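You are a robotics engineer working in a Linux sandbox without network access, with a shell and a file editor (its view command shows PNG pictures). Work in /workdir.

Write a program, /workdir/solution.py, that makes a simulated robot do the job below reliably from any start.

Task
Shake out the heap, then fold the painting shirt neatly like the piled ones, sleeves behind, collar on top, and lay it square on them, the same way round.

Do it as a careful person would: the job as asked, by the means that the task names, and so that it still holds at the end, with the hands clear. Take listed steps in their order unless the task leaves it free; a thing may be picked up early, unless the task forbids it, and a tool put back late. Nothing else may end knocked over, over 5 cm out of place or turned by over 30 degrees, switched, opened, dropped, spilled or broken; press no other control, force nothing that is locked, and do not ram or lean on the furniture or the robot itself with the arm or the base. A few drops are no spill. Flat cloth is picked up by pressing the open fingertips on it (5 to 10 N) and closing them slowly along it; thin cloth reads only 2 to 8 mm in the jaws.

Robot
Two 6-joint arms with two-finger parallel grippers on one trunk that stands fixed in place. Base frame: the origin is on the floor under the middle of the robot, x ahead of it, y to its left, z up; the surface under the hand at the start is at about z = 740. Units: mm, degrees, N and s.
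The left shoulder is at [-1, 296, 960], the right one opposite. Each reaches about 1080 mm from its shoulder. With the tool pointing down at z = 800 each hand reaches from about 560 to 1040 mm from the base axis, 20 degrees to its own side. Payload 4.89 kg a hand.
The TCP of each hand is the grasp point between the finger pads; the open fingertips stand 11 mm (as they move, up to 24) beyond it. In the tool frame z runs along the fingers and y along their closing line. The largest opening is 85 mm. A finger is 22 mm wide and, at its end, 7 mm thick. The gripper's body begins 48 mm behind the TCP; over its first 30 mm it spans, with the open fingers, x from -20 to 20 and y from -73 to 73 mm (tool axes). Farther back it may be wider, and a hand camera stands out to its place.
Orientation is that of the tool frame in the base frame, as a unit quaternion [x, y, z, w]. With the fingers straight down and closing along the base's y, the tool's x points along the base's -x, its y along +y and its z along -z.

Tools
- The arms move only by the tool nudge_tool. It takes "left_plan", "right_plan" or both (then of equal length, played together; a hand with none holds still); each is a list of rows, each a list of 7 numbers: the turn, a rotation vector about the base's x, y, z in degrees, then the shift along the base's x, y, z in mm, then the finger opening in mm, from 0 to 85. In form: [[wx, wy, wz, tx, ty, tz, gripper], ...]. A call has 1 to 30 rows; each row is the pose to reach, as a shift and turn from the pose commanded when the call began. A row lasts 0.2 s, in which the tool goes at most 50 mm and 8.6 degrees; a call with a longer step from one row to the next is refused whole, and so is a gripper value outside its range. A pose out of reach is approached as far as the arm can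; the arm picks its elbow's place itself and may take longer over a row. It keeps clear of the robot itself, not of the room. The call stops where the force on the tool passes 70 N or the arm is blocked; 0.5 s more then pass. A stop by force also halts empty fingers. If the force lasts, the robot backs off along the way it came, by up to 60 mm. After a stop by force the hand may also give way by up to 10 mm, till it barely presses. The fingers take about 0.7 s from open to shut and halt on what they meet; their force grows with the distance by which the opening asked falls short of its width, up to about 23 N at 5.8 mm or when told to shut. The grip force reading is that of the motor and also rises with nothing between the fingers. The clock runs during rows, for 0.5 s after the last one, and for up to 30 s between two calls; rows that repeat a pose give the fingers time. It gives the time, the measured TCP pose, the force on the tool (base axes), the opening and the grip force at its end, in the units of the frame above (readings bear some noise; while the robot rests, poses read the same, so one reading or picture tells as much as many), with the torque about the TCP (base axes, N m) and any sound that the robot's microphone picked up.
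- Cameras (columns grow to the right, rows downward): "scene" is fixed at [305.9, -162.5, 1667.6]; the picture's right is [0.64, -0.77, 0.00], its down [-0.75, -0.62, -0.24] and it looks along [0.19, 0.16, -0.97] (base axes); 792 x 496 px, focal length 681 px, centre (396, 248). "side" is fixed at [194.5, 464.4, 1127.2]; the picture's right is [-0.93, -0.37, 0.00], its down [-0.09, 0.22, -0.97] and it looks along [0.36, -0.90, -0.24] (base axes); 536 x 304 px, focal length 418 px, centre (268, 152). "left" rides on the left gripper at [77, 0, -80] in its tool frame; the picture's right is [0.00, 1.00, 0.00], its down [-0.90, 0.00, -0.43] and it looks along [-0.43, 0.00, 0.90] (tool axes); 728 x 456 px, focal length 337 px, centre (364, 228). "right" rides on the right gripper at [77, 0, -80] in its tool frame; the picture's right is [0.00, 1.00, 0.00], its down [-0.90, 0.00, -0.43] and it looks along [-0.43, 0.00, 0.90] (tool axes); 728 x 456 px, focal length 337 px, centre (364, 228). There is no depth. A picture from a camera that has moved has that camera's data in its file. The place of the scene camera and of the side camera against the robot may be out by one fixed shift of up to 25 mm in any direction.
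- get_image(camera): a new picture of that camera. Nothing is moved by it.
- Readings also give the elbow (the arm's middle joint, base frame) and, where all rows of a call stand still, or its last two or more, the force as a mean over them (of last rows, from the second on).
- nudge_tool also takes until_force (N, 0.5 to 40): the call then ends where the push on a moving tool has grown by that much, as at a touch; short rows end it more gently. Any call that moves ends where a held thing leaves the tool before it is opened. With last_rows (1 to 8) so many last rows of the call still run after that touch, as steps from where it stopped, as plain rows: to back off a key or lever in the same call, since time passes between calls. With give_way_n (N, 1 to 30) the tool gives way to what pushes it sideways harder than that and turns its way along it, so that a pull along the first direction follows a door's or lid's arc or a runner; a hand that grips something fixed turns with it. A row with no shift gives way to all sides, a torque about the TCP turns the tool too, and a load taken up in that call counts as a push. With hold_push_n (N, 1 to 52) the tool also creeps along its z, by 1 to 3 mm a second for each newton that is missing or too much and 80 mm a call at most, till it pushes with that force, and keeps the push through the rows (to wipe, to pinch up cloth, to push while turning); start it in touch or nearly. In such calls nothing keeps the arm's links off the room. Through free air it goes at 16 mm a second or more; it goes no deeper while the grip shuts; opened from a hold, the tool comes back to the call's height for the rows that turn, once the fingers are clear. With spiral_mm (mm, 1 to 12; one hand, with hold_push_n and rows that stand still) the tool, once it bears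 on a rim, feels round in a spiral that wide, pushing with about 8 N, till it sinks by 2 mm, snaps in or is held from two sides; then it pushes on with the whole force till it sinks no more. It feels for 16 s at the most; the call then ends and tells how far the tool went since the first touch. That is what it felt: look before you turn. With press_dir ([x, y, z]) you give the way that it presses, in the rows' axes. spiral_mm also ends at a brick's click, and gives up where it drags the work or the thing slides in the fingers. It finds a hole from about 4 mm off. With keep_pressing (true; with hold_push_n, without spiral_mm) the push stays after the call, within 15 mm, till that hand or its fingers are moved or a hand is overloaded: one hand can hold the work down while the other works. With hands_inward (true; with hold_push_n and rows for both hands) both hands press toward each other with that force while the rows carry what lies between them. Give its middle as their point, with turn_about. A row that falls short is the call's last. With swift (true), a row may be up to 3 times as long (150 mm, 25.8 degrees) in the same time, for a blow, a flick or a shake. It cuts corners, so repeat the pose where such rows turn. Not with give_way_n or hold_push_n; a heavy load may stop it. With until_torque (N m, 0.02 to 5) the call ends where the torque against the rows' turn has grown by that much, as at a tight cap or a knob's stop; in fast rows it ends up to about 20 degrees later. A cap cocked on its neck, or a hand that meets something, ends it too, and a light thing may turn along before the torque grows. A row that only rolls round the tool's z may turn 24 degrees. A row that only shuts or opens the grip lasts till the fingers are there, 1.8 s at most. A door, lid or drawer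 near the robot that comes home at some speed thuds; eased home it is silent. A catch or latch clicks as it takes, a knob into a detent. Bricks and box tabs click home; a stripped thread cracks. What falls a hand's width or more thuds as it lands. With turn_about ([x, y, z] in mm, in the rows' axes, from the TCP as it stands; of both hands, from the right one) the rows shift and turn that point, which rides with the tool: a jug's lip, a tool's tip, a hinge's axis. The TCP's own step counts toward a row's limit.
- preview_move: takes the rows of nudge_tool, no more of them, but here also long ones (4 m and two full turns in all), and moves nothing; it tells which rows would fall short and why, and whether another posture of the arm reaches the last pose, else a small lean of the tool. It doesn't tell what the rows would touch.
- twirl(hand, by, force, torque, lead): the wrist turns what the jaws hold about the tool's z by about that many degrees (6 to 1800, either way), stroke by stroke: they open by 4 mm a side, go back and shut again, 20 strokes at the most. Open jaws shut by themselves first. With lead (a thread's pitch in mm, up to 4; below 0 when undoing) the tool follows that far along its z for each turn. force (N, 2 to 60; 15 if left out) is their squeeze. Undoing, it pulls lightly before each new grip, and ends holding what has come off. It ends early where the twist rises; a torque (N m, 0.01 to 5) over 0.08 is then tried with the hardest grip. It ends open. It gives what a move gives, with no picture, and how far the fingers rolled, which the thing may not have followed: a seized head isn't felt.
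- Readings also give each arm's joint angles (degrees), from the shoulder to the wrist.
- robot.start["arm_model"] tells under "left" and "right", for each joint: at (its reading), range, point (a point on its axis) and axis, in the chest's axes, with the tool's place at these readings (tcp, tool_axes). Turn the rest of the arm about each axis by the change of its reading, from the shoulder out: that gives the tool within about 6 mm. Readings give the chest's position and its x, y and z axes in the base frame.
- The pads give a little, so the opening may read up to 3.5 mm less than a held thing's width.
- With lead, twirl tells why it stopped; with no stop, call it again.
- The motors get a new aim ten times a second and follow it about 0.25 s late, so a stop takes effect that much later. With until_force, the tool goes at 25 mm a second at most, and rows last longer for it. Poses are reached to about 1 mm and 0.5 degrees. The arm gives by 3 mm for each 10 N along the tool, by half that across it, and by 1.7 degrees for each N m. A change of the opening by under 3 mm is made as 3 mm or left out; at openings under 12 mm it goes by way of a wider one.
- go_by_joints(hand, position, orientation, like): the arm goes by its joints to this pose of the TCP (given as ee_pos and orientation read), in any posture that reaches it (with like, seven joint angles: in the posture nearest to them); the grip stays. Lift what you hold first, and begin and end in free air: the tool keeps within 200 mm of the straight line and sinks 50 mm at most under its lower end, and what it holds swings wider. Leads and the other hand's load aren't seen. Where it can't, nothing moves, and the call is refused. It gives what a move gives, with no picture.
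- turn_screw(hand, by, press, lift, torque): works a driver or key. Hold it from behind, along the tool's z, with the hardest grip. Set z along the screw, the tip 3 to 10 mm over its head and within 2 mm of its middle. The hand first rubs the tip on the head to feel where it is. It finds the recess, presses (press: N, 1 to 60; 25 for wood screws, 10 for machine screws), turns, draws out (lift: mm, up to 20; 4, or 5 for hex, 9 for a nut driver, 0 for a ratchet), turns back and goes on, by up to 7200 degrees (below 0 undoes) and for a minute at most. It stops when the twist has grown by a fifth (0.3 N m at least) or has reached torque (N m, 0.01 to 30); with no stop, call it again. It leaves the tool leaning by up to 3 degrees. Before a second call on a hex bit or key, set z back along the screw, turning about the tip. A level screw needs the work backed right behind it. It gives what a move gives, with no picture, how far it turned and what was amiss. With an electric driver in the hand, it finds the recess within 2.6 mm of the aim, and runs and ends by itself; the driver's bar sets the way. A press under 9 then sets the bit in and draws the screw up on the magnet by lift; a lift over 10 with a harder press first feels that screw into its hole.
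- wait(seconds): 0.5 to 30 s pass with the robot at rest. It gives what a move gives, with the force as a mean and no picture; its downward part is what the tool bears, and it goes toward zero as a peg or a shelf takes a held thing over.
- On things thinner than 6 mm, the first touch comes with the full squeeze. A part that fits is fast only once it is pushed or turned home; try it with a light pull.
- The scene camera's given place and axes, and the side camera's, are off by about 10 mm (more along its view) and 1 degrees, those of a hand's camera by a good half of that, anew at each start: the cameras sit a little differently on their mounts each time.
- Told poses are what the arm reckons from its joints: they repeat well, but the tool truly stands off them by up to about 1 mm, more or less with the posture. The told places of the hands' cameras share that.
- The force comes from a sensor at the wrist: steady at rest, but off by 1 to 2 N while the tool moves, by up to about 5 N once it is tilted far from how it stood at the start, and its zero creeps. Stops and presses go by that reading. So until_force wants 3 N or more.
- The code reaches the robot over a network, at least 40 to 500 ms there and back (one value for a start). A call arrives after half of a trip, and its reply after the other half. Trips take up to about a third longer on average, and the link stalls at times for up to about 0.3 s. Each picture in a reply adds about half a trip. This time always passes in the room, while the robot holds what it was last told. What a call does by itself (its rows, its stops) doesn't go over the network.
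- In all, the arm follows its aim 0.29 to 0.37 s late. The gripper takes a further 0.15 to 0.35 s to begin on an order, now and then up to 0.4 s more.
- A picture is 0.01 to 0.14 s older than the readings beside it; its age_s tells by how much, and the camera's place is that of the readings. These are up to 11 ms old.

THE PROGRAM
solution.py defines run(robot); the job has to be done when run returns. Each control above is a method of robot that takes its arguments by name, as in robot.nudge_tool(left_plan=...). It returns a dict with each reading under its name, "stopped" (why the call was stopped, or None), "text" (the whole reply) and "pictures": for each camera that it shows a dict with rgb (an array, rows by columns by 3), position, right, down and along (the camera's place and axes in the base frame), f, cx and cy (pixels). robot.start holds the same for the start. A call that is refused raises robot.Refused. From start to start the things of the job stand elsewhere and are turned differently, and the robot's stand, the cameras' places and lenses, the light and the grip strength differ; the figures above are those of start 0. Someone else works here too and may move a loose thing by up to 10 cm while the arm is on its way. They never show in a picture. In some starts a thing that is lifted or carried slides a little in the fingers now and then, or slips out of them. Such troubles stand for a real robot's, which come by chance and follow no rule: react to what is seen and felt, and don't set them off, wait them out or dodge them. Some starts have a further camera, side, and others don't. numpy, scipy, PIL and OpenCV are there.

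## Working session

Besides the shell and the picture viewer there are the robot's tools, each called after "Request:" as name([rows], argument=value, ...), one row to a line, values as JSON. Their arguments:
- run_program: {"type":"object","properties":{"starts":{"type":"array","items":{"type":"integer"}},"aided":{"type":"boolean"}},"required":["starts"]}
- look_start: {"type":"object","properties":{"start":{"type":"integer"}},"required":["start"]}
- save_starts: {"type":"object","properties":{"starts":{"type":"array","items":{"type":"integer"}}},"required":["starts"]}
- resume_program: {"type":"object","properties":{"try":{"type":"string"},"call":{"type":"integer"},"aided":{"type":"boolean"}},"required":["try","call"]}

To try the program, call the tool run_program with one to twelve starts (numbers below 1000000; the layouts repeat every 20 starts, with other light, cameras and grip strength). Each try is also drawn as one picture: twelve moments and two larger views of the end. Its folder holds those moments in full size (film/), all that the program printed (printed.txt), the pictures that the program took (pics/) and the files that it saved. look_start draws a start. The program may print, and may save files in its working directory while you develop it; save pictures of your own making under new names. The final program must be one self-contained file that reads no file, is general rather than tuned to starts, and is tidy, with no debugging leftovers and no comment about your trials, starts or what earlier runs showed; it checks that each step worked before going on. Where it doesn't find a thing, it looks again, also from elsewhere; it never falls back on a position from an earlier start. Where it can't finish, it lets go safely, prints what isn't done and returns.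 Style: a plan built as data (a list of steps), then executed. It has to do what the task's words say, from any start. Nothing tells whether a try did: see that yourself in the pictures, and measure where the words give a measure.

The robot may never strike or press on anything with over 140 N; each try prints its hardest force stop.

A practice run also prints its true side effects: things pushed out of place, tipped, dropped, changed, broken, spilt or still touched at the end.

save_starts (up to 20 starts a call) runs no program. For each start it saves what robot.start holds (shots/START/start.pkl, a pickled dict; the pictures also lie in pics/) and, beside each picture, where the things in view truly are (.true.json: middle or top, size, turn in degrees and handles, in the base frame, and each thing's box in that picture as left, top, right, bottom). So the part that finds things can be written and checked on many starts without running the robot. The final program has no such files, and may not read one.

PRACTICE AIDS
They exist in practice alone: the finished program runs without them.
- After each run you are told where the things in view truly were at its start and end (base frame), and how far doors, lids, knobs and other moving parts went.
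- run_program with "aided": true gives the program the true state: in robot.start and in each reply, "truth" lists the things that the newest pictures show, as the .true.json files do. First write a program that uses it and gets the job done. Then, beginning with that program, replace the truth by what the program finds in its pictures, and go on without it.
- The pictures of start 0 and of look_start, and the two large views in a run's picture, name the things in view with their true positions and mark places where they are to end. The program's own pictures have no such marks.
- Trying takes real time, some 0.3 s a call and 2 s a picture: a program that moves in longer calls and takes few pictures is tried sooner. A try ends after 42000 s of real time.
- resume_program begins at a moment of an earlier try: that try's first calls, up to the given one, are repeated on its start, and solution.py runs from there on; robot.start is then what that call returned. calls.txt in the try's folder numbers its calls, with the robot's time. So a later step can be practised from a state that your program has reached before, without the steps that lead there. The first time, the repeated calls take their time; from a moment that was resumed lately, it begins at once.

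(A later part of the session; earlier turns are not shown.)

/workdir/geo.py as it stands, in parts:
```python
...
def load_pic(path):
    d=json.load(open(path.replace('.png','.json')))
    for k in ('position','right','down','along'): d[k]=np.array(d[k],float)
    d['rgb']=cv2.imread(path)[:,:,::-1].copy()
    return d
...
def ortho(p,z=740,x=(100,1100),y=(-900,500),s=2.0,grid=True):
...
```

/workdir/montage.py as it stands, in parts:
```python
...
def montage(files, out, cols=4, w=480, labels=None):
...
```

View /workdir/tmp/m.png

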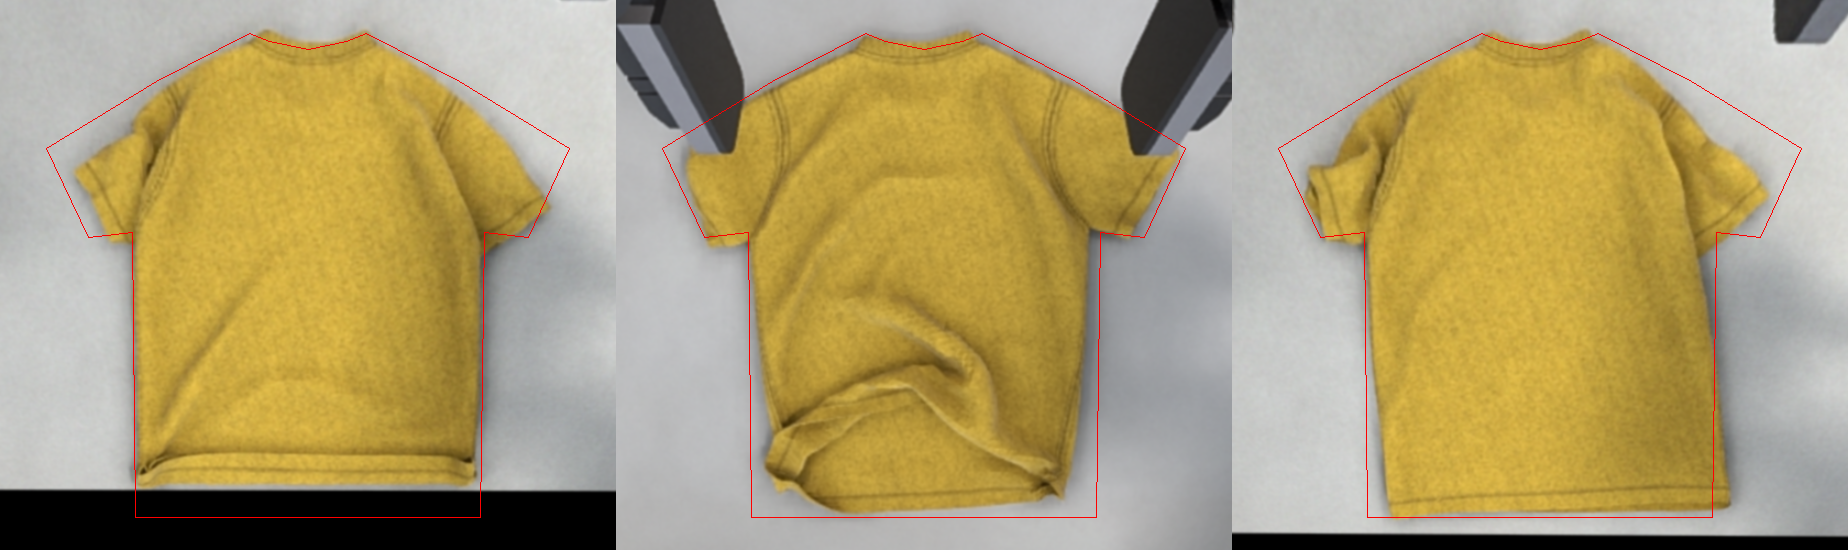

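```bash
cd /workdir && ls && cat lib.py && cat eye.py
```

```text
base.py
exp.py
eye.py
geo.py
kin.py
lib.py
mock.py
montage.py
pics
runs
sheet.py
shots
solution.py
start0
tmp
import numpy as np, cv2, os, re
from scipy.spatial.transform import Rotation as Rot
HANDS=('left','right'); SIDE={'left':1,'right':-1}
TABLE=741.0; TIP=24.0
X,Y,Z=np.eye(3)
DOWN=Rot.from_quat([0,1,0,0])
class Trouble(Exception): pass
_log=None
def log(*a):
    global _log
    if _log is None: _log=open('log.txt','w')
    print(*a,file=_log,flush=True)
def variant(): return int(re.search(r'start(\d+)',os.getcwd()).group(1))
def runno(): return int(re.search(r'(\d+)_start',os.getcwd()).group(1))
def unit(v): v=np.asarray(v,float); return v/np.linalg.norm(v)
def perp(v): return np.array([-v[1],v[0]])
def heading(v): return np.degrees(np.arctan2(v[1],v[0]))
def wrap(a,about=0): return (a-about+180)%360-180+about
def P(xy,z,yaw=0,lean=(0,0),grip=0):
    """pose: fingertip place, yaw, lean of the hand's body (degrees, as a vector toward where it leans), opening"""
    return np.array([xy[0],xy[1],z,yaw,lean[0],lean[1],grip],float)
def rot_of(p): return Rot.from_rotvec([-p[5],p[4],0],degrees=True)*Rot.from_euler('z',p[3],degrees=True)*DOWN
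def tcp_of(p): return p[:3]-rot_of(p).apply([0,0,TIP])
def mod(p,dz=0,d=(0,0),z=None,grip=None,lean=None,yaw=None,xy=None,back=0):
    q=p.copy(); q[:3]-=rot_of(p).apply([0,0,back]); q[:2]+=d; q[2]+=dz
    if xy is not None: q[:2]=xy
    if z is not None: q[2]=z
    if grip is not None: q[6]=grip
    if lean is not None: q[4:6]=lean
    if yaw is not None: q[3]=yaw
    return q
class Bot:
    def __init__(s,robot):
        s.r=robot; s.last=robot.start; s.truth=robot.start.get('truth')
        s.grip={h:(0.0 if s.width(h)<11 else min(85.0,s.width(h))) for h in HANDS}
    def width(s,h): return s.last[h+'_grip_width']
    def pose(s,h):
        R=Rot.from_quat(s.last[h+'_orientation']); up=-R.apply(Z)
        t=np.degrees(np.arccos(np.clip(up[2],-1,1))); lean=up[:2]/max(np.linalg.norm(up[:2]),1e-9)*t
        yaw=(Rot.from_rotvec([lean[1],-lean[0],0],degrees=True)*R*DOWN.inv()).as_rotvec(degrees=True)[2]
        q=s.last[h+'_joint angles']
        tip=np.array(s.last[h+'_ee_pos'])-up*TIP
        return P(tip,tip[2],wrap(yaw,SIDE[h]*(q[6]-q[0])),lean,s.grip[h])
    def plan(s,h,poses):
        p0=np.array(s.last[h+'_ee_pos']); r0=Rot.from_quat(s.last[h+'_orientation'])
        return [[*map(float,(rot_of(p)*r0.inv()).as_rotvec(degrees=True)),*map(float,tcp_of(p)-p0),float(p[6])] for p in poses]
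    def say(s,tag=''):
        l=s.last
        log(f"[{tag}] t={l['time']} stop={l.get('stopped')}",*[f"{h[0]}:{np.round(s.pose(h)[:6]).astype(int).tolist()} F{l[h+'_wrist_force']} g{s.width(h)}" for h in HANDS])
    def shirt(s):
        for t in s.truth or []:
            if 'own_corners' in t: return t
    def move(s,ways,step=45,turn=8,hold=0,check=True,**kw):
        ways={h:np.atleast_2d(w) for h,w in ways.items()}
        at={h:s.pose(h) for h in ways}; rows={h:[] for h in ways}
        for k in range(len(next(iter(ways.values())))):
            n=1
            for h,w in ways.items():
                d=w[k]-at[h]; ang=np.hypot(d[3],np.linalg.norm(d[4:6]))
                n=max(n,int(np.ceil((np.linalg.norm(d[:3])+np.radians(ang)*TIP)/step)),int(np.ceil(ang/turn)))
            for h,w in ways.items():
                rows[h]+=[np.r_[(at[h]+(w[k]-at[h])*i/n)[:6],w[k][6]] for i in range(1,n+1)]; at[h]=w[k]
        for h in ways: rows[h]+=[rows[h][-1]]*hold
        n=len(rows[h]); size=int(np.ceil(n/np.ceil(n/30)))
        for h in ways:
            pass
        a=0
        while a<n:
            b=min(n,a+size)
            for h in ways:
                r0=rot_of(s.pose(h))
                b=min([b]+[i for i in range(a+1,b) if abs(rows[h][i][3]-s.pose(h)[3])>150])
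            s.last=s.r.nudge_tool(**{h+'_plan':s.plan(h,rows[h][a:b]) for h in ways},**kw)
            for h in ways: s.grip[h]=rows[h][b-1][6]
            if s.last.get('stopped'):
                if 'until_force' not in kw: s.say('STOPPED')
                if check and 'until_force' not in kw: raise Trouble(s.last['stopped'])
                return s.last['stopped']
            if check and 'hold_push_n' not in kw:
                for h in ways:
                    d=s.pose(h)-rows[h][b-1]
                    if np.linalg.norm(d[:3])>12 or np.linalg.norm(d[3:6])>6:
                        s.say('SHORT'); log(h,np.round(rows[h][b-1]),s.last['text'][:400]); raise Trouble(h+' short')
            a=b
    def go(s,left=None,right=None,**kw):
        return s.move({h:w for h,w in (('left',left),('right',right)) if w is not None},**kw)
    def fly(s,**ways): return s.move(ways,step=80,turn=20,swift=True,hold=1)
    def pic(s,cam):
        rep=s.r.get_image(camera=cam)
        if rep.get('truth'): s.truth=rep['truth']
        return rep['pictures'][cam]
def brief(b):
    s=b.shirt()
    return s and (s['own_corners'],s['neck'],s['lies_open'],s['top_z'])
PARK={'left':P((430,370),980,grip=85),'right':P((430,-420),1000,grip=85)}
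def pick(name='count'):
    import fcntl
    with open('/workdir/tmp/'+name,'r+') as f:
        fcntl.flock(f,fcntl.LOCK_EX); l=f.read().split(); f.seek(0); f.truncate(); f.write(' '.join(l[1:]))
    log('VARIANT',l[0]); print('variant',l[0]); return int(l[0])
def view(b,x=450,y=0,z=1170,lean=0):
    b.fly(left=PARK['left'],right=P((x,y),z,0,(lean,0),85)); p=b.pic('right'); log('VIEW',brief(b))
    return p
def low(p):
    R=rot_of(p); return 11*abs(R.apply(X)[2])+(p[6]/2+3)*abs(R.apply(Y)[2])
def pinch(b,grips,push=7,rows=1,clear=50,slide=None):
    b.move({h:[mod(p,dz=clear+low(p)),mod(p,dz=low(p)+4)] for h,p in grips.items()})
    ways={}
    for h,p in grips.items():
        q=b.pose(h); w=[q,q]
        if slide is not None:
            w+=[q]+[mod(q,d=slide[h]*i/3) for i in (1,2,3)]; q=w[-1]
        ways[h]=w+[mod(q,grip=p[6]*(1-i/rows)) for i in range(1,rows+1)]
    b.move(ways,hold_push_n=push,press_dir=[0,0,-1]); b.say('pinched')
def let_go(b,hands,opening=24,back=35):
    ways={}
    for h in hands:
        p=b.pose(h); q=mod(p,grip=opening); q[2]+=low(q)-low(p)
        ways[h]=[q,q,q,mod(q,back=back*.5,dz=20),mod(q,back=back*.5,dz=90,lean=q[4:6]*.5)]
    b.move(ways)
def abreast(c,w,z,lean=(0,0),yaw=90,out=0):
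    return {h:P((c[0],c[1]+SIDE[h]*w/2),z,-SIDE[h]*yaw,(lean[0],lean[1]+SIDE[h]*out)) for h in HANDS}
def join(*stages): return {h:[s[h] for s in stages] for h in stages[0]}
def gap(b): return np.linalg.norm(b.pose('left')[:2]-b.pose('right')[:2])
def spread(b,way,w0,wmax,yaw=90,L=440,endlean=40,yc=0,shakes=2,slack=8,zend=10,xend=None,pics=False):
    w=gap(b); z=TABLE+L+25
    b.move({h:mod(b.pose(h),dz=50) for h in HANDS}); b.say('lifted')
    if pics: b.pic('right'); b.pic('left')
    b.move(join(abreast((500,yc),max(w,220),TABLE+L*0.6,yaw=yaw),abreast((500,yc),w0,z,yaw=yaw)))
    b.move(abreast((500,yc),wmax,z,yaw=yaw),step=10,until_force=4); b.say('taut')
    w=gap(b)-slack; log('width',w)
    b.move(join(*[abreast((500+d*70,yc),w,z+d*15+10,yaw=yaw) for d in (1,-1)*shakes],abreast((500,yc),w,z,yaw=yaw)),step=148,swift=True,hold=2)
    if way<0:
        x1=xend or 318; x0=x1+L+5
        l0=-50 if L>380 else -20
        b.move(join(abreast((x0,yc),w,z,(l0,0),yaw),abreast((x0-60,yc),w,z-48,(l0,0),yaw),abreast((x1+30,yc),w,TABLE+zend+28,(-endlean,0),yaw),abreast((x1,yc),w,TABLE+zend,(-endlean,0),yaw)))
    else:
        x1=xend or 720; x0=x1-L-10
        b.move(join(abreast((x0,yc),w,z,(0,0),yaw),abreast((x0+60,yc),w,z-48,(0,0),yaw),abreast((x1-100,yc),w,TABLE+zend+95,(endlean/2,0),yaw),abreast((x1-30,yc),w,TABLE+zend+28,(endlean,0),yaw),abreast((x1,yc),w,TABLE+zend,(endlean,0),yaw)))
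    b.say('laid')
    if pics: b.pic('right')
    let_go(b,HANDS)
from scipy.optimize import least_squares
from scipy import ndimage
ORIGIN=np.array([100.,-950.]); MAP_SIZE=(950,1500)
def camera(picture,mount):
    axes=np.array([picture[k] for k in ('right','down','along')],float).T
    return np.array(picture['position'])+axes@mount[:3], axes@Rot.from_rotvec(mount[3:6],degrees=True).as_matrix()
def lens(picture): return np.array([[picture['f'],0,picture['cx']-.5],[0,picture['f'],picture['cy']-.5],[0,0,1]])
def project(picture,mount,points):
    place,axes=camera(picture,mount)
    rays=(np.asarray(points)-place)@axes@lens(picture).T
    return rays[...,:2]/rays[...,2:]
def disc(r): return cv2.getStructuringElement(cv2.MORPH_ELLIPSE,(2*r+1,2*r+1))
class Top:
    """A picture redrawn as seen from straight above, one cell a millimetre, for things at height z."""
    def __init__(s,picture,mount,z):
        s.picture,s.z=picture,z
        place,axes=camera(picture,mount)
        s.place=place
        H=lens(picture)@axes.T@np.c_[X,Y,np.r_[ORIGIN,z]-place]
        warp=lambda im: cv2.warpPerspective(im,H,MAP_SIZE,flags=cv2.INTER_LINEAR|cv2.WARP_INVERSE_MAP)
        rgb=np.asarray(picture['rgb'],np.float32)[...,:3]
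        grey=(rgb.min(2)>.7*rgb.max(2))&(rgb.max(2)>70)
        rgb=rgb*(180/np.median(rgb[grey],0)).astype(np.float32) if grey.any() else rgb
        rows,cols=np.indices(rgb.shape[:2]); a=(cols-picture['cx'])/picture['f']; b=(rows-picture['cy'])/picture['f']
        clear=(b<.09)|((abs(a)<.2)&(b<.55))
        s.seen=warp(clear.astype(np.float32))>.99
        s.rgb=cv2.GaussianBlur(warp(rgb),(0,0),.8)
        r,g,b=np.moveaxis(s.rgb,2,0)
        s.yellow=(b<.54*r)&(g>.6*r)&(g<1.02*r)&(r>28)
        s.tints={'pink':np.minimum(r-g,3*(b-.9*g))/(r+20),'green':(g-np.maximum(r,b))/(g+20),'red':np.minimum(r-1.6*g,1.5*r-3*b)/(r+20),'blue':(b-np.maximum(r,g))/(b+20)}
        cloth=(s.yellow|(np.max(list(s.tints.values()),0)>.15)).astype(np.uint8)
        s.cloth=cv2.morphologyEx(cv2.morphologyEx(cloth,cv2.MORPH_OPEN,disc(1)),cv2.MORPH_CLOSE,disc(2))
    def outlines(s):
        found=cv2.findContours(s.cloth,cv2.RETR_EXTERNAL,cv2.CHAIN_APPROX_NONE)[0]
        return [c[:,0]+ORIGIN for c in sorted(found,key=cv2.contourArea,reverse=True) if cv2.contourArea(c)>4000]
    def whole(s,outline):
        x,y=(outline-ORIGIN).astype(int).T
        return cv2.erode(s.seen.astype(np.uint8),disc(3))[y,x].all()
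    def spots(s,tint):
        v=s.tints[tint]; labels,n=ndimage.label((v>.12)&s.seen); out=[]
        for i,box in enumerate(ndimage.find_objects(labels),1):
            m=labels[box]==i; w=np.clip(v[box]/np.percentile(v[box][m],80)-.4,0,.3)*m
            if 150<(w>0).sum()<700 and max(m.shape)<1.5*min(m.shape):
                out.append(np.array(ndimage.center_of_mass(w))[::-1]+[box[1].start,box[0].start]+ORIGIN)
        return out
    def prints(s):
        """Every row of the print's four dots, from the wearer's right to left."""
        spots={t:s.spots(t) for t in s.tints}; out=[]
        for blue in spots['blue']:
            for red in spots['red']:
                if 20<np.linalg.norm(red-blue)<36:
                    row=[[p for p in spots[t] if np.linalg.norm(p-(blue+k*(red-blue)))<4*k] for t,k in (('pink',3),('green',2))]
                    if all(row): out.append(np.array([row[0][0],row[1][0],red,blue]))
        return out
def area(outline): return cv2.contourArea(outline.astype(np.float32))
def inside(outline,p): return cv2.pointPolygonTest(outline.astype(np.float32),tuple(map(float,p)),True)
def eye_pose(xy,z,yaw,lean):
    """The hand's pose that puts its camera over xy at height z."""
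    p=P(xy,z,yaw,lean,85); p[:3]-=rot_of(p).apply([77,0,-80-TIP]); return p
def fit_mount(sights,z):
    def misfit(v):
        pts=v[6:].reshape(4,3)
        return np.r_[np.concatenate([(project(p,v[:6],pts)-uv).ravel() for p,uv in sights])/.5,v[:3]/6,v[3:6]/.6]
    fit=least_squares(misfit,np.r_[np.zeros(6),z.ravel()],loss='soft_l1')
    return fit.x[:6],fit.x[6:].reshape(4,3),np.sqrt(np.mean(fit.fun[:-6]**2))*.5
```

```bash
cd /workdir && cat exp.py && cat mock.py && cat kin.py && cat sheet.py && ls runs
```

```text
def run(robot):
    b=Bot(robot); mount=np.zeros(6)
    b.fly(left=PARK['left'],right=P((490,-450),1120,0,(15,0),85))
    p=b.pic('right'); top=Top(p,mount,780)
    rows=top.prints(); log(rows,[t for t in b.truth if 'folded' in t['name']])
    row=min(rows,key=lambda r:r[:,1].mean()); c=row.mean(0); pts=np.c_[row,[780]*4]; sights=[]
    for yaw,lean,d,off in [(0,(25,0),300,(50,0)),(70,(20,20),260,(30,0)),(70,(0,-12),330,(0,0)),(0,(-5,0),300,(0,100)),(-60,(15,-25),280,(40,-60)),(-60,(25,15),240,(0,0)),(0,(45,0),220,(0,-60))]:
        q=P((0,0),0,yaw,lean,85); ray=rot_of(q).apply([-.2,0,.98])
        eye=np.r_[c,780]-ray*d+[*off,0]
        q=eye_pose(eye[:2],eye[2],yaw,lean)
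        rep=robot.preview_move(right_plan=b.plan('right',[q]))
        log(np.round(q),rep['text'][:150])
        if 'short' in rep['text']: continue
        b.fly(right=q); p=b.pic('right'); top=Top(p,mount,780)
        rows=[r for r in top.prints() if np.linalg.norm(r.mean(0)-c)<50]
        if rows: sights.append((p,project(p,mount,np.c_[rows[0],[780]*4])))
    m,pts,rms=fit_mount(sights,pts); log('FIT',len(sights),np.round(m,2),np.round(pts,1).tolist(),round(rms,2))
import numpy as np, pickle, sys, os, traceback
from scipy.spatial.transform import Rotation as Rot
import kin
class Refused(Exception): pass
def obstacles(h,q):
    out=[]
    for n,a,b,r in kin.caps(h,q)[2:]:
        pts=a+(b-a)*np.linspace(0,1,9)[:,None]; x,z=pts[:,0],pts[:,2]
        shelf=np.hypot(np.maximum(694-x,0),np.maximum(np.maximum(1334-z,z-1500),0))
        d=((758-x)*147+(1334-z)*225)/np.hypot(147,225)
        out+=[(round(shelf.min()-r),'shelf',n),(round(d[x>700].min()-r) if (x>700).any() else 999,'bracket',n),(round(983-x.max()-r),'wall',n)]
        if n in('cam','grip','w3','w2','w1'):
            low=z-r<805
            if low.any(): out.append((round(x[low].min()-r-150),'plate',n))
            if n!='grip': out.append((round(z.min()-r-740)+10,'table',n))
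    return min(out)
class Mock:
    Refused=Refused
    def __init__(s,n=1,states=(),verbose=False):
        s.start=pickle.load(open(f'/workdir/shots/{n}/start.pkl','rb')); s.states=list(states); s.t=0; s.n=0; s.verbose=verbose
        s.q={h:np.array([s.start[h+'_joint angles'][i] for i in kin.IDX],float) for h in('left','right')}
        s.p={h:np.array(s.start[h+'_ee_pos'],float) for h in s.q}; s.R={h:Rot.from_quat(s.start[h+'_orientation']) for h in s.q}; s.g={h:85. for h in s.q}
        s.truth=None
    def reply(s,stopped=None):
        d={'time':round(s.t,1),'stopped':stopped,'text':'','pictures':{},'truth':s.truth}
        for h in s.q:
            q=list(s.q[h]); d.update({h+'_ee_pos':s.p[h].tolist(),h+'_orientation':s.R[h].as_quat().tolist(),h+'_wrist_force':[0,0,0],h+'_grip_width':max(s.g[h],3.5),h+'_joint angles':q[:2]+[0]+q[2:]})
        return d
    def nudge_tool(s,left_plan=None,right_plan=None,swift=False,until_force=None,hold_push_n=None,**kw):
        s.n+=1; plans={h:p for h,p in(('left',left_plan),('right',right_plan)) if p}
        N=len(next(iter(plans.values()))); assert N<=30 and all(len(p)==N for p in plans.values())
        k=3 if swift else 1; p0=dict(s.p); R0=dict(s.R); worst={}
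        def note(key,v,info):
            if key not in worst or v<worst[key][0]: worst[key]=(round(v),info)
        for i in range(N if not until_force else max(1,N//2)):
            for h,pl in plans.items():
                p=p0[h]+pl[i][3:6]; R=Rot.from_rotvec(pl[i][:3],degrees=True)*R0[h]
                if np.linalg.norm(p-s.p[h])>50*k+.01 or np.degrees((R*s.R[h].inv()).magnitude())>8.6*k+.01: raise Refused(f'call {s.n} row {i} too long')
                s.p[h],s.R[h],s.g[h]=p,R,pl[i][6]
                s.q[h],e=kin.ik(h,p,R,s.q[h]); at=np.round(p).astype(int).tolist()
                note(h+' reach',20-e*5,at); note(h+' elbow',(158-s.q[h][2])*8,at); note(h+' straight',(s.q[h][2]-15)*2,at); note(h+' roll',175-abs(s.q[h][5])+10,at)
                o=obstacles(h,s.q[h]); note(h+' room',o[0],(o[1:],at))
            c=kin.clear(s.q['left'],s.q['right']); note('arms',c[0],(c[1:],i))
        s.t+=.2*N+.7+(2.5 if hold_push_n else 0)
        bad={k:v for k,v in worst.items() if v[0]<15}
        if bad:
            where=[f'{f.name}:{f.lineno}' for f in traceback.extract_stack()[:-1] if 'solution' in f.filename and f.name not in('move','go','fly')]
            print(f'call {s.n}',*where,bad)
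        return s.reply('force' if until_force else None)
    def wait(s,seconds): s.t+=seconds; return s.reply()
    def get_image(s,camera):
        d=s.reply(); d['pictures']={camera:s.start['pictures'][camera]}; return d
def shirt(oc,neck):
    oc=[[*p,742] for p in oc]; return [{'own_corners':oc,'neck':[*neck,742],'centre':np.mean(oc+[[*neck,742]],0).tolist(),'lies_open':1,'top_z':750,'name':'shirt'}]
def flat(way,c=(530,0)):
    # way=+1: collar far
    f=lambda u,v:(c[0]+way*(220-u),c[1]+v)
    return shirt([f(440,157),f(440,-157),f(105,238),f(105,-238)],f(15,0))
def dry(states,V=0,n=1,init=None):
    os.chdir('/workdir/tmp'); g={}
    exec(compile(open('/workdir/solution.py').read(),'solution.py','exec'),g)
    m=Mock(n); states=list(states); g['pick']=lambda *a:V
    old=g['Bot'].pic
    def pic(b,cam,*a,**k):
        r=old(b,cam,*a,**k)
        if traceback.extract_stack()[-2].name=='view' and states: b.truth=states.pop(0)
        return r
    g['Bot'].pic=pic
    g['run'](m); print('V',V,'time',round(m.t),'calls',m.n)
import numpy as np, pickle
from scipy.spatial.transform import Rotation as Rot
from base import ori, tcp
M=pickle.load(open('/workdir/shots/1/start.pkl','rb'))['arm_model']
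IDX=[0,1,3,4,5,6]
def fk(h,q):
    m=M[h]; R=np.eye(3); t=np.zeros(3); pts=[]; axs=[]
    for j,i in enumerate(IDX):
        p=np.array(m['point'][i]); a=np.array(m['axis'][i]); a=a/np.linalg.norm(a)
        pts.append(R@p+t+[0,0,960]); axs.append(R@a)
        Rj=Rot.from_rotvec(a*np.radians(q[j]-m['at'][i])).as_matrix()
        t=R@(p-Rj@p)+t; R=R@Rj
    return R@np.array(m['tcp'])+t+[0,0,960], R@np.array(m['tool_axes']).T, np.array(pts), np.array(axs)
def q0(h): return np.array([M[h]['at'][i] for i in IDX],float)
def ik(h,p,R,q=None):
    q=q0(h) if q is None else q.copy()
    pc,Rc,_,_=fk(h,q); v=(R*Rot.from_matrix(Rc).inv()).as_rotvec(); p=np.asarray(p,float)
    n=int(max(1,np.linalg.norm(p-pc)/60,np.linalg.norm(v)/.2))
    lo,hi=np.array([M[h]['range'][i] for i in IDX]).T
    for k in range(1,n+1):
        pt=pc+(p-pc)*k/n; Rt=Rot.from_rotvec(v*k/n)*Rot.from_matrix(Rc)
        for it in range(4 if k<n else 25):
            P,Rm,pts,axs=fk(h,q)
            e=np.r_[pt-P,200*(Rt*Rot.from_matrix(Rm).inv()).as_rotvec()]
            if np.linalg.norm(e)<.1: break
            J=np.vstack([np.cross(axs,P-pts).T,200*axs.T])
            q=np.clip(q+np.degrees(np.clip(np.linalg.solve(J.T@J+100*np.eye(6),J.T@e),-.3,.3)),lo,hi)
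    return q,np.linalg.norm(e)
def caps(h,q):
    P,R,p,a=fk(h,q); z=R[:,2]
    sh=p[1]; el_up=p[2]+a[1]*((sh-p[2])@a[1]); w1=p[3]; el_f=p[2]+a[1]*((w1-p[2])@a[1])
    return [('base',p[0]-[0,0,160],p[0]+[0,0,50],70),('sh',p[0],sh,68),('upper',sh,el_up,58),('elbow',el_up,el_f,62),('fore',el_f,w1,45),
            ('w1',w1,p[4],45),('w2',p[4],p[5],45),('w3',p[5]-z*20,P-z*110,42),('grip',P-z*110,P-z*40,42),('cam',P+R@[77,0,-80],P+R@[40,0,-100],25)]
def segd(a,b,c,d):
    s=np.linspace(0,1,15)[:,None]; A=a+(b-a)*s; B=c+(d-c)*s
    return np.linalg.norm(A[:,None]-B[None],axis=2).min()
def clear(ql,qr):
    return min((round(segd(a[1],a[2],b[1],b[2])-a[3]-b[3]),a[0],b[0]) for a in caps('left',ql) for b in caps('right',qr))
def selfclear(h,q):
    c=caps(h,q)
    return min((round(segd(a[1],a[2],b[1],b[2])-a[3]-b[3]),a[0],b[0]) for a in c[:3] for b in c[5:])
def floor(h,q):
    return min((round(min(c[1][2],c[2][2])-c[3]-740),c[0]) for c in caps(h,q)[4:] if c[0]!='grip')
if __name__=='__main__':
    for far in ('right','left'):
        near='left' if far=='right' else 'right'
        for s in (1,-1):
            for (ys,yh,p) in ((210,145,30),(92,92,-15),(-15,50,-60)):
                R=ori(-90*s,p)
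                qs={far:ik(far,tcp([590,-20+s*ys,750],R),R),near:ik(near,tcp([310,-20+s*yh,750],R),R)}
                print(far,s,p,clear(qs['left'][0],qs['right'][0]),*[(h,np.round(q[0]).astype(int).tolist(),round(q[1]),floor(h,q[0]),selfclear(h,q[0])) for h,q in qs.items()])
import sys,glob,os
from geo import *
from montage import montage
def tile(f,x=(230,830),y=(-300,300),s=1.5):
    p=load_pic(f)
    if p['along'][2]<-0.88 and p['position'][2]>1000 and 'scene' not in f: return ortho(p,z=745,x=x,y=y,s=s,grid=False)
    im=p['rgb'][:,:,::-1]; H,W=im.shape[:2]; o=np.zeros((W,W,3),np.uint8); o[(W-H)//2:(W-H)//2+H]=im; return o
if __name__=='__main__':
    cols,w=int(sys.argv[1]),int(sys.argv[2]); ims=[];labs=[]
    for d in sys.argv[3:]:
        sl=slice(None)
        if ':' in d: d,a,bb=d.split(':'); sl=slice(int(a) if a else None,int(bb) if bb else None)
        fs=[f for f in sorted(glob.glob(f'runs/{d}/pics/*.png'),key=lambda f:int(os.path.basename(f).split('_')[0])) if '/000_' not in f][sl]
        for f in fs: ims.append(tile(f)); labs.append(d.replace('start','')+' '+os.path.basename(f)[:-4])
        while len(ims)%cols: ims.append(np.zeros((10,10,3),np.uint8)); labs.append('')
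    montage(ims,'tmp/m.png',cols,w,labs)
002_start1
003_start1
004_start1
004_start2
004_start7
005_start1
005_start21
005_start41
005_start61
006_start1
007_start1
008_start1
009_start1
009_start101
009_start121
009_start141
009_start161
009_start181
009_start201
009_start21
009_start221
009_start41
009_start61
009_start81
010_start0
010_start1
010_start10
010_start11
010_start2
010_start3
010_start4
010_start5
010_start6
010_start7
010_start8
010_start9
011_start1
012_start0
012_start1
012_start10
012_start11
012_start2
012_start3
012_start4
012_start5
012_start6
012_start7
012_start8
012_start9
013_start1
014_start1
015_start1
016_start1
017_start2
017_start5
017_start7
017_start9
```

View /workdir/start0/pics/000_scene.png

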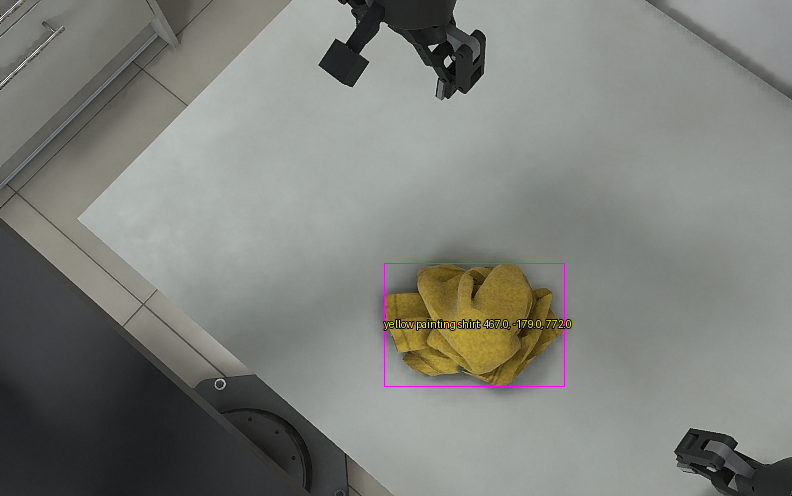

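```bash
cd /workdir && sed -n '/^def spread/,$p' runs/012_start1/solution.py | tail -n +17; echo ------; sed -n '/^def spread/,$p' runs/014_start1/solution.py | tail -n +17; echo -----; sed -n '/^def spread/,$p' runs/015_start1/solution.py | tail -n +17;  ls runs/014_start1 runs/014_start1/pics runs/017_start2/pics; cat runs/014_start1/log.txt; cat runs/014_start1/calls.txt | cut -c1-100
```

```text
    if pics: b.pic('right')
    let_go(b,HANDS)
def hem_grips(b,V):
    s=b.shirt(); oc=np.array(s['own_corners'])[:2,:2]; L,R=sorted(oc,key=lambda p:-p[1]); l=unit(L-R); a=perp(l)
    if a@((L+R)/2-np.array(s['centre'][:2]))<0: a=-a
    th=wrap(heading(l)-90)
    op,inset,ln,yaw,side,sl=[(40,12,0,90,14,0),(40,0,0,90,14,0),(60,0,0,90,14,0),(30,-22,35,90,14,30),(40,9,30,0,10,0),(44,8,0,45,12,0)][V]
    g={h:P(c-a*inset-l*SIDE[h]*side,TABLE,th-SIDE[h]*yaw,a*ln,op) for h,c in (('left',L),('right',R))}
    return g,a,yaw,({h:-a*sl for h in HANDS} if sl else None)
def open_heap(b):
    b.fly(left=PARK['left'],right=P((540,-130),1150,0,(25,0),85)); b.pic('right'); log(brief(b))
    s=b.shirt(); c=np.array(s['centre'][:2]); T=sorted(np.array(s['own_corners'])[2:,:2],key=lambda p:-p[1]); l=unit(T[0]-T[1]); th=wrap(heading(l)-90)
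    g={h:P(t-l*SIDE[h]*4,TABLE+2,th-SIDE[h]*90,l*SIDE[h]*12,36) for h,t in zip(HANDS,T)}
    b.fly(**{h:mod(p,z=900) for h,p in g.items()})
    pinch(b,g)
    spread(b,-1,360,520,L=340,endlean=0,xend=340,zend=25)
    view(b)
def run(robot):
    b=Bot(robot); n=variant(); V=n%6
    try:
        open_heap(b)
        for k in range(2):
            g,a,yaw,sl=hem_grips(b,V)
            b.fly(**{h:mod(p,z=880) for h,p in g.items()})
            pinch(b,g,slide=sl)
            way=-1 if a[0]>0 else 1
            spread(b,way,250,340,yaw=yaw,endlean=33 if (yaw==0 and way<0) else 38,pics=True,L=425)
            view(b)
    except Trouble as e: print('trouble',e); log('trouble',e)
------
    if pics: b.pic('right')
    let_go(b,HANDS)
def hem_grips(b,V):
    s=b.shirt(); oc=np.array(s['own_corners'])[:2,:2]; L,R=sorted(oc,key=lambda p:-p[1]); l=unit(L-R); a=perp(l)
    if a@((L+R)/2-np.array(s['centre'][:2]))<0: a=-a
    th=wrap(heading(l)-90)
    op,inset,ln,yaw,side,sl=[(40,0,0,90,14,0),(30,-22,35,90,14,30),(40,9,35,0,10,0),(40,4,0,0,10,0)][V]
    g={h:P(c-a*inset-l*SIDE[h]*side,TABLE,th-SIDE[h]*yaw,a*ln,op) for h,c in (('left',L),('right',R))}
    return g,a,yaw,({h:-a*sl for h in HANDS} if sl else None)
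def run(robot):
    b=Bot(robot); V=pick()
    try:
        view(b)
        g,a,yaw,sl=hem_grips(b,V)
        b.fly(**{h:mod(p,z=860) for h,p in g.items()})
        pinch(b,g,slide=sl)
        way=-1 if a[0]>0 else 1
        spread(b,way,260,340,yaw=yaw,endlean=33 if (yaw==0 and way<0) else 38,pics=True,L=425,shakes=1,xend=325)
        view(b)
    except Trouble as e: print('trouble',e); log('trouble',e)
-----
    if pics: b.pic('right')
    let_go(b,HANDS)
def hem_grips(b,V):
    s=b.shirt(); oc=np.array(s['own_corners'])[:2,:2]; L,R=sorted(oc,key=lambda p:-p[1]); l=unit(L-R); a=perp(l)
    if a@((L+R)/2-np.array(s['centre'][:2]))<0: a=-a
    th=wrap(heading(l)-90)
    op,inset,ln,yaw,side,sl=[(40,0,0,90,14,0),(30,-22,35,90,14,30),(40,9,35,0,10,0),(40,4,0,0,10,0)][V]
    g={h:P(c-a*inset-l*SIDE[h]*side,TABLE,th-SIDE[h]*yaw,a*ln,op) for h,c in (('left',L),('right',R))}
    return g,a,yaw,({h:-a*sl for h in HANDS} if sl else None)
def run(robot):
    b=Bot(robot); V=pick()
    try:
        view(b)
        g,a,yaw,sl=hem_grips(b,V)
        b.fly(**{h:mod(p,z=860) for h,p in g.items()})
        pinch(b,g,slide=sl)
        way=-1 if a[0]>0 else 1
        spread(b,way,260,340,yaw=yaw,endlean=33 if (yaw==0 and way<0) else 38,pics=True,L=425,shakes=1,xend=325)
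        view(b)
    except Trouble as e: print('trouble',e); log('trouble',e)
runs/014_start1:
calls.txt
film
film.png
log.txt
pics
printed.txt
solution.py

runs/014_start1/pics:
019_right.json
019_right.png
026_right.json
026_right.png
027_left.json
027_left.png
034_right.json
034_right.png
037_right.json
037_right.png

runs/017_start2/pics:
000_left.json
000_left.png
000_right.json
000_right.png
000_scene.json
000_scene.png
000_side.json
000_side.png
002_right.json
002_right.png
005_right.json
005_right.png
009_right.json
009_right.png
012_right.json
012_right.png
016_right.json
016_right.png
019_right.json
019_right.png
023_right.json
023_right.png
026_right.json
026_right.png
VARIANT 1
VIEW ([[565.0, -170.0, 742.0], [562.0, 139.0, 742.0], [345.0, 231.0, 750.0], [323.0, -202.0, 754.0]], [431.0, -2.0, 742.0], 0.61, 779.0)
[pinched] t=39.1 stop=None l:[555, 125, 744, -89, 35, 0] F[-0.8, -0.2, 7.4] g1.6 r:[557, -156, 745, 91, 35, 0] F[-0.3, 1.5, 7.0] g1.6
[lifted] t=41.1 stop=None l:[555, 124, 791, -89, 35, 0] F[0.0, -0.3, -0.5] g1.6 r:[557, -156, 793, 91, 35, 1] F[-0.2, 1.4, 0.9] g1.6
[taut] t=47.6 stop=stopped in row 5 (left hand): the force on the tool changed by as much as was asked; the commanded pose now lies on the row's line, as far along as the tool got l:[500, 169, 1190, -90, 0, 0] F[-0.6, -3.6, -0.2] g1.6 r:[500, -168, 1192, 90, 0, 0] F[-0.5, 3.7, -0.1] g1.6
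width 329.0646246386973
[laid] t=54.5 stop=None l:[325, 165, 752, -90, -38, 0] F[-0.5, -2.0, 0.6] g1.6 r:[325, -165, 752, 90, -38, 0] F[0.0, 0.5, -0.3] g1.6
VIEW ([[311.0, -103.0, 742.0], [326.0, 190.0, 751.0], [606.0, 213.0, 749.0], [607.0, -184.0, 753.0]], [743.0, 15.0, 742.0], 0.88, 771.0)
1 2.0 s nudge_tool
2 2.1 s get_image
3 5.5 s nudge_tool
4 8.2 s nudge_tool
5 11.5 s nudge_tool
6 12.7 s nudge_tool
7 15.5 s nudge_tool
8 18.2 s nudge_tool
9 20.4 s nudge_tool
10 24.6 s nudge_tool
11 27.4 s nudge_tool
12 29.6 s nudge_tool
13 29.7 s get_image
14 32.9 s nudge_tool
15 34.5 s nudge_tool
16 39.1 s nudge_tool
17 41.1 s nudge_tool
18 41.4 s get_image
19 41.6 s get_image
20 44.6 s nudge_tool
21 47.6 s nudge_tool
22 49.4 s nudge_tool
23 54.5 s nudge_tool
24 54.7 s get_image
25 57.0 s nudge_tool
26 59.4 s nudge_tool
27 59.5 s get_image
```

```bash
cd /workdir && cat geo.py montage.py; cat runs/017_start2/log.txt | cut -c1-900; cat shots/1/pics/000_right.true.json | head -c 2500
```

```text
import numpy as np, cv2, json
def load_pic(path):
    d=json.load(open(path.replace('.png','.json')))
    for k in ('position','right','down','along'): d[k]=np.array(d[k],float)
    d['rgb']=cv2.imread(path)[:,:,::-1].copy()
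    return d
def project(p,P):
    D=np.asarray(P,float)-p['position']
    z=D@p['along']
    return np.stack([p['cx']+p['f']*(D@p['right'])/z,p['cy']+p['f']*(D@p['down'])/z],-1)
def backproject(p,uv,z):
    uv=np.asarray(uv,float)
    d=p['along']+((uv[...,0:1]-p['cx'])*p['right']+(uv[...,1:2]-p['cy'])*p['down'])/p['f']
    t=(z-p['position'][2])/d[...,2:3]
    return p['position']+t*d
def ortho(p,z=740,x=(100,1100),y=(-900,500),s=2.0,grid=True):
    xs=np.arange(x[1],x[0],-s); ys=np.arange(y[1],y[0],-s)
    X,Y=np.meshgrid(xs,ys,indexing='ij')
    P=np.stack([X,Y,np.full_like(X,z)],-1)
    uv=project(p,P).astype(np.float32)
    uv[((P-p['position'])@p['along'])<1]=-10
    im=cv2.remap(p['rgb'][:,:,::-1].copy(),uv[...,0]-.5,uv[...,1]-.5,cv2.INTER_LINEAR)
    if grid:
        ov=im.copy()
        for gx in range(int(np.ceil(x[0]/100))*100,int(x[1]),100):
            r=int((x[1]-gx)/s); cv2.line(ov,(0,r),(im.shape[1],r),(255,0,0),1); cv2.putText(im,str(gx),(2,r-2),0,0.4,(0,0,255),1);cv2.putText(ov,str(gx),(2,r-2),0,0.4,(0,0,255),1)
        for gy in range(int(np.ceil(y[0]/100))*100,int(y[1]),100):
            c=int((y[1]-gy)/s); cv2.line(ov,(c,0),(c,im.shape[0]),(255,0,0),1); cv2.putText(im,str(gy),(c+2,im.shape[0]-4),0,0.4,(0,0,255),1);cv2.putText(ov,str(gy),(c+2,im.shape[0]-4),0,0.4,(0,0,255),1)
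        im=cv2.addWeighted(im,.75,ov,.25,0)
    return im
import sys, cv2, numpy as np
def montage(files, out, cols=4, w=480, labels=None):
    ims=[]
    for i,f in enumerate(files):
        im=cv2.imread(f) if isinstance(f,str) else f
        if im is None: im=np.zeros((300,480,3),np.uint8)
        h=int(im.shape[0]*w/im.shape[1])
        im=cv2.resize(im,(w,h),interpolation=cv2.INTER_AREA)
        lab=labels[i] if labels else (f[-28:] if isinstance(f,str) else str(i))
        cv2.putText(im,lab,(4,14),cv2.FONT_HERSHEY_SIMPLEX,0.45,(0,0,0),3)
        cv2.putText(im,lab,(4,14),cv2.FONT_HERSHEY_SIMPLEX,0.45,(0,255,255),1)
        ims.append(im)
    H=max(i.shape[0] for i in ims)
    ims=[np.pad(i,((0,H-i.shape[0]),(0,0),(0,0))) for i in ims]
    while len(ims)%cols: ims.append(np.zeros_like(ims[0]))
    cv2.imwrite(out,np.vstack([np.hstack(ims[i:i+cols]) for i in range(0,len(ims),cols)]))
if __name__=='__main__':
    montage(sys.argv[4:],sys.argv[1],int(sys.argv[2]),int(sys.argv[3]))
[array([[ 352.80988836, -499.76288457],
       [ 368.30458959, -521.32612758],
       [ 383.43521689, -543.08269865],
       [ 398.06538479, -565.58685136]])] [{'name': 'folded painting shirt', 'centre': [403.0, -513.0, 771.0], 'size': [189.0, 229.0, 21.0], 'yaw': -56.0, 'tilt': 0, 'foot_top_z': [761.0, 782.0]}, {'name': 'folded painting shirt', 'centre': [408.0, -508.0, 750.0], 'size': [189.0, 229.0, 21.0], 'yaw': -59.0, 'tilt': 0, 'foot_top_z': [738.0, 762.0]}]
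[ 521. -532.  945.    0.   25.    0.   85.] every row is in reach
[ 463. -460.  902.   70.   20.   20.   85.] every row is in reach
[ 379. -568.  997.   70.    0.  -12.   85.] every row is in reach
[ 376. -432.  971.    0.   -5.    0.   85.] every row is in reach
[ 467. -680.  919.  -60.   15.  -25.   85.] every row is in reach
[ 445. -525.  895.  -60.   25.   15.   85.] every row is in reach
[ 478. -592.  836.    0.   45.    0.   85.] every row is in reach
FIT 7 [ 0.81 -2.94  3.53  0.49 -0.32  0.16] [[345.8, -500.7, 775.9], [361.0, -522.8, 774.1], [376.0, -544.9, 773.2], [390.8, -567.1, 775.2]] 0.12
{"time_s": 0.0, "things": [{"name": "yellow painting shirt", "centre": [417.0, -129.0, 772.0], "corners": [[318.0, -85.0, 742.0], [488.0, -228.0, 744.0], [518.0, -180.0, 744.0], [369.0, -12.0, 748.0]], "top_z": 851.0, "own_corners": [[496.0, -124.0, 741.0], [424.0, -133.0, 741.0], [368.0, -31.0, 741.0], [472.0, -206.0, 741.0]], "lies_open": 0.2, "neck": [333.0, -107.0, 745.0], "box": [530, 0, 728, 155]}, {"name": "folded painting shirt", "centre": [409.0, -575.0, 771.0], "size": [189.0, 229.0, 21.0], "yaw": -74.0, "tilt": 0, "foot_top_z": [761.0, 782.0], "box": [40, 0, 300, 171]}, {"name": "folded painting shirt", "centre": [419.0, -563.0, 750.0], "size": [189.0, 229.0, 21.0], "yaw": -77.0, "tilt": 0, "foot_top_z": [738.0, 762.0], "box": [190, 0, 309, 168]}]}
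```

```bash
cd /workdir && python3 -c "
from geo import *
from montage import montage
a=ortho(load_pic('runs/014_start1/pics/037_right.png'),z=745,x=(230,830),y=(-300,300),s=1,grid=True)
b=ortho(load_pic('runs/017_start2/pics/002_right.png'),z=775,x=(200,600),y=(-710,-310),s=2/3,grid=True)
c=cv2.imread('runs/017_start2/pics/026_right.png')
d=cv2.imread('runs/017_start2/pics/019_right.png')
montage([a,b,c,d],'tmp/m.png',2,700)
"
```

```text
(no output)
```

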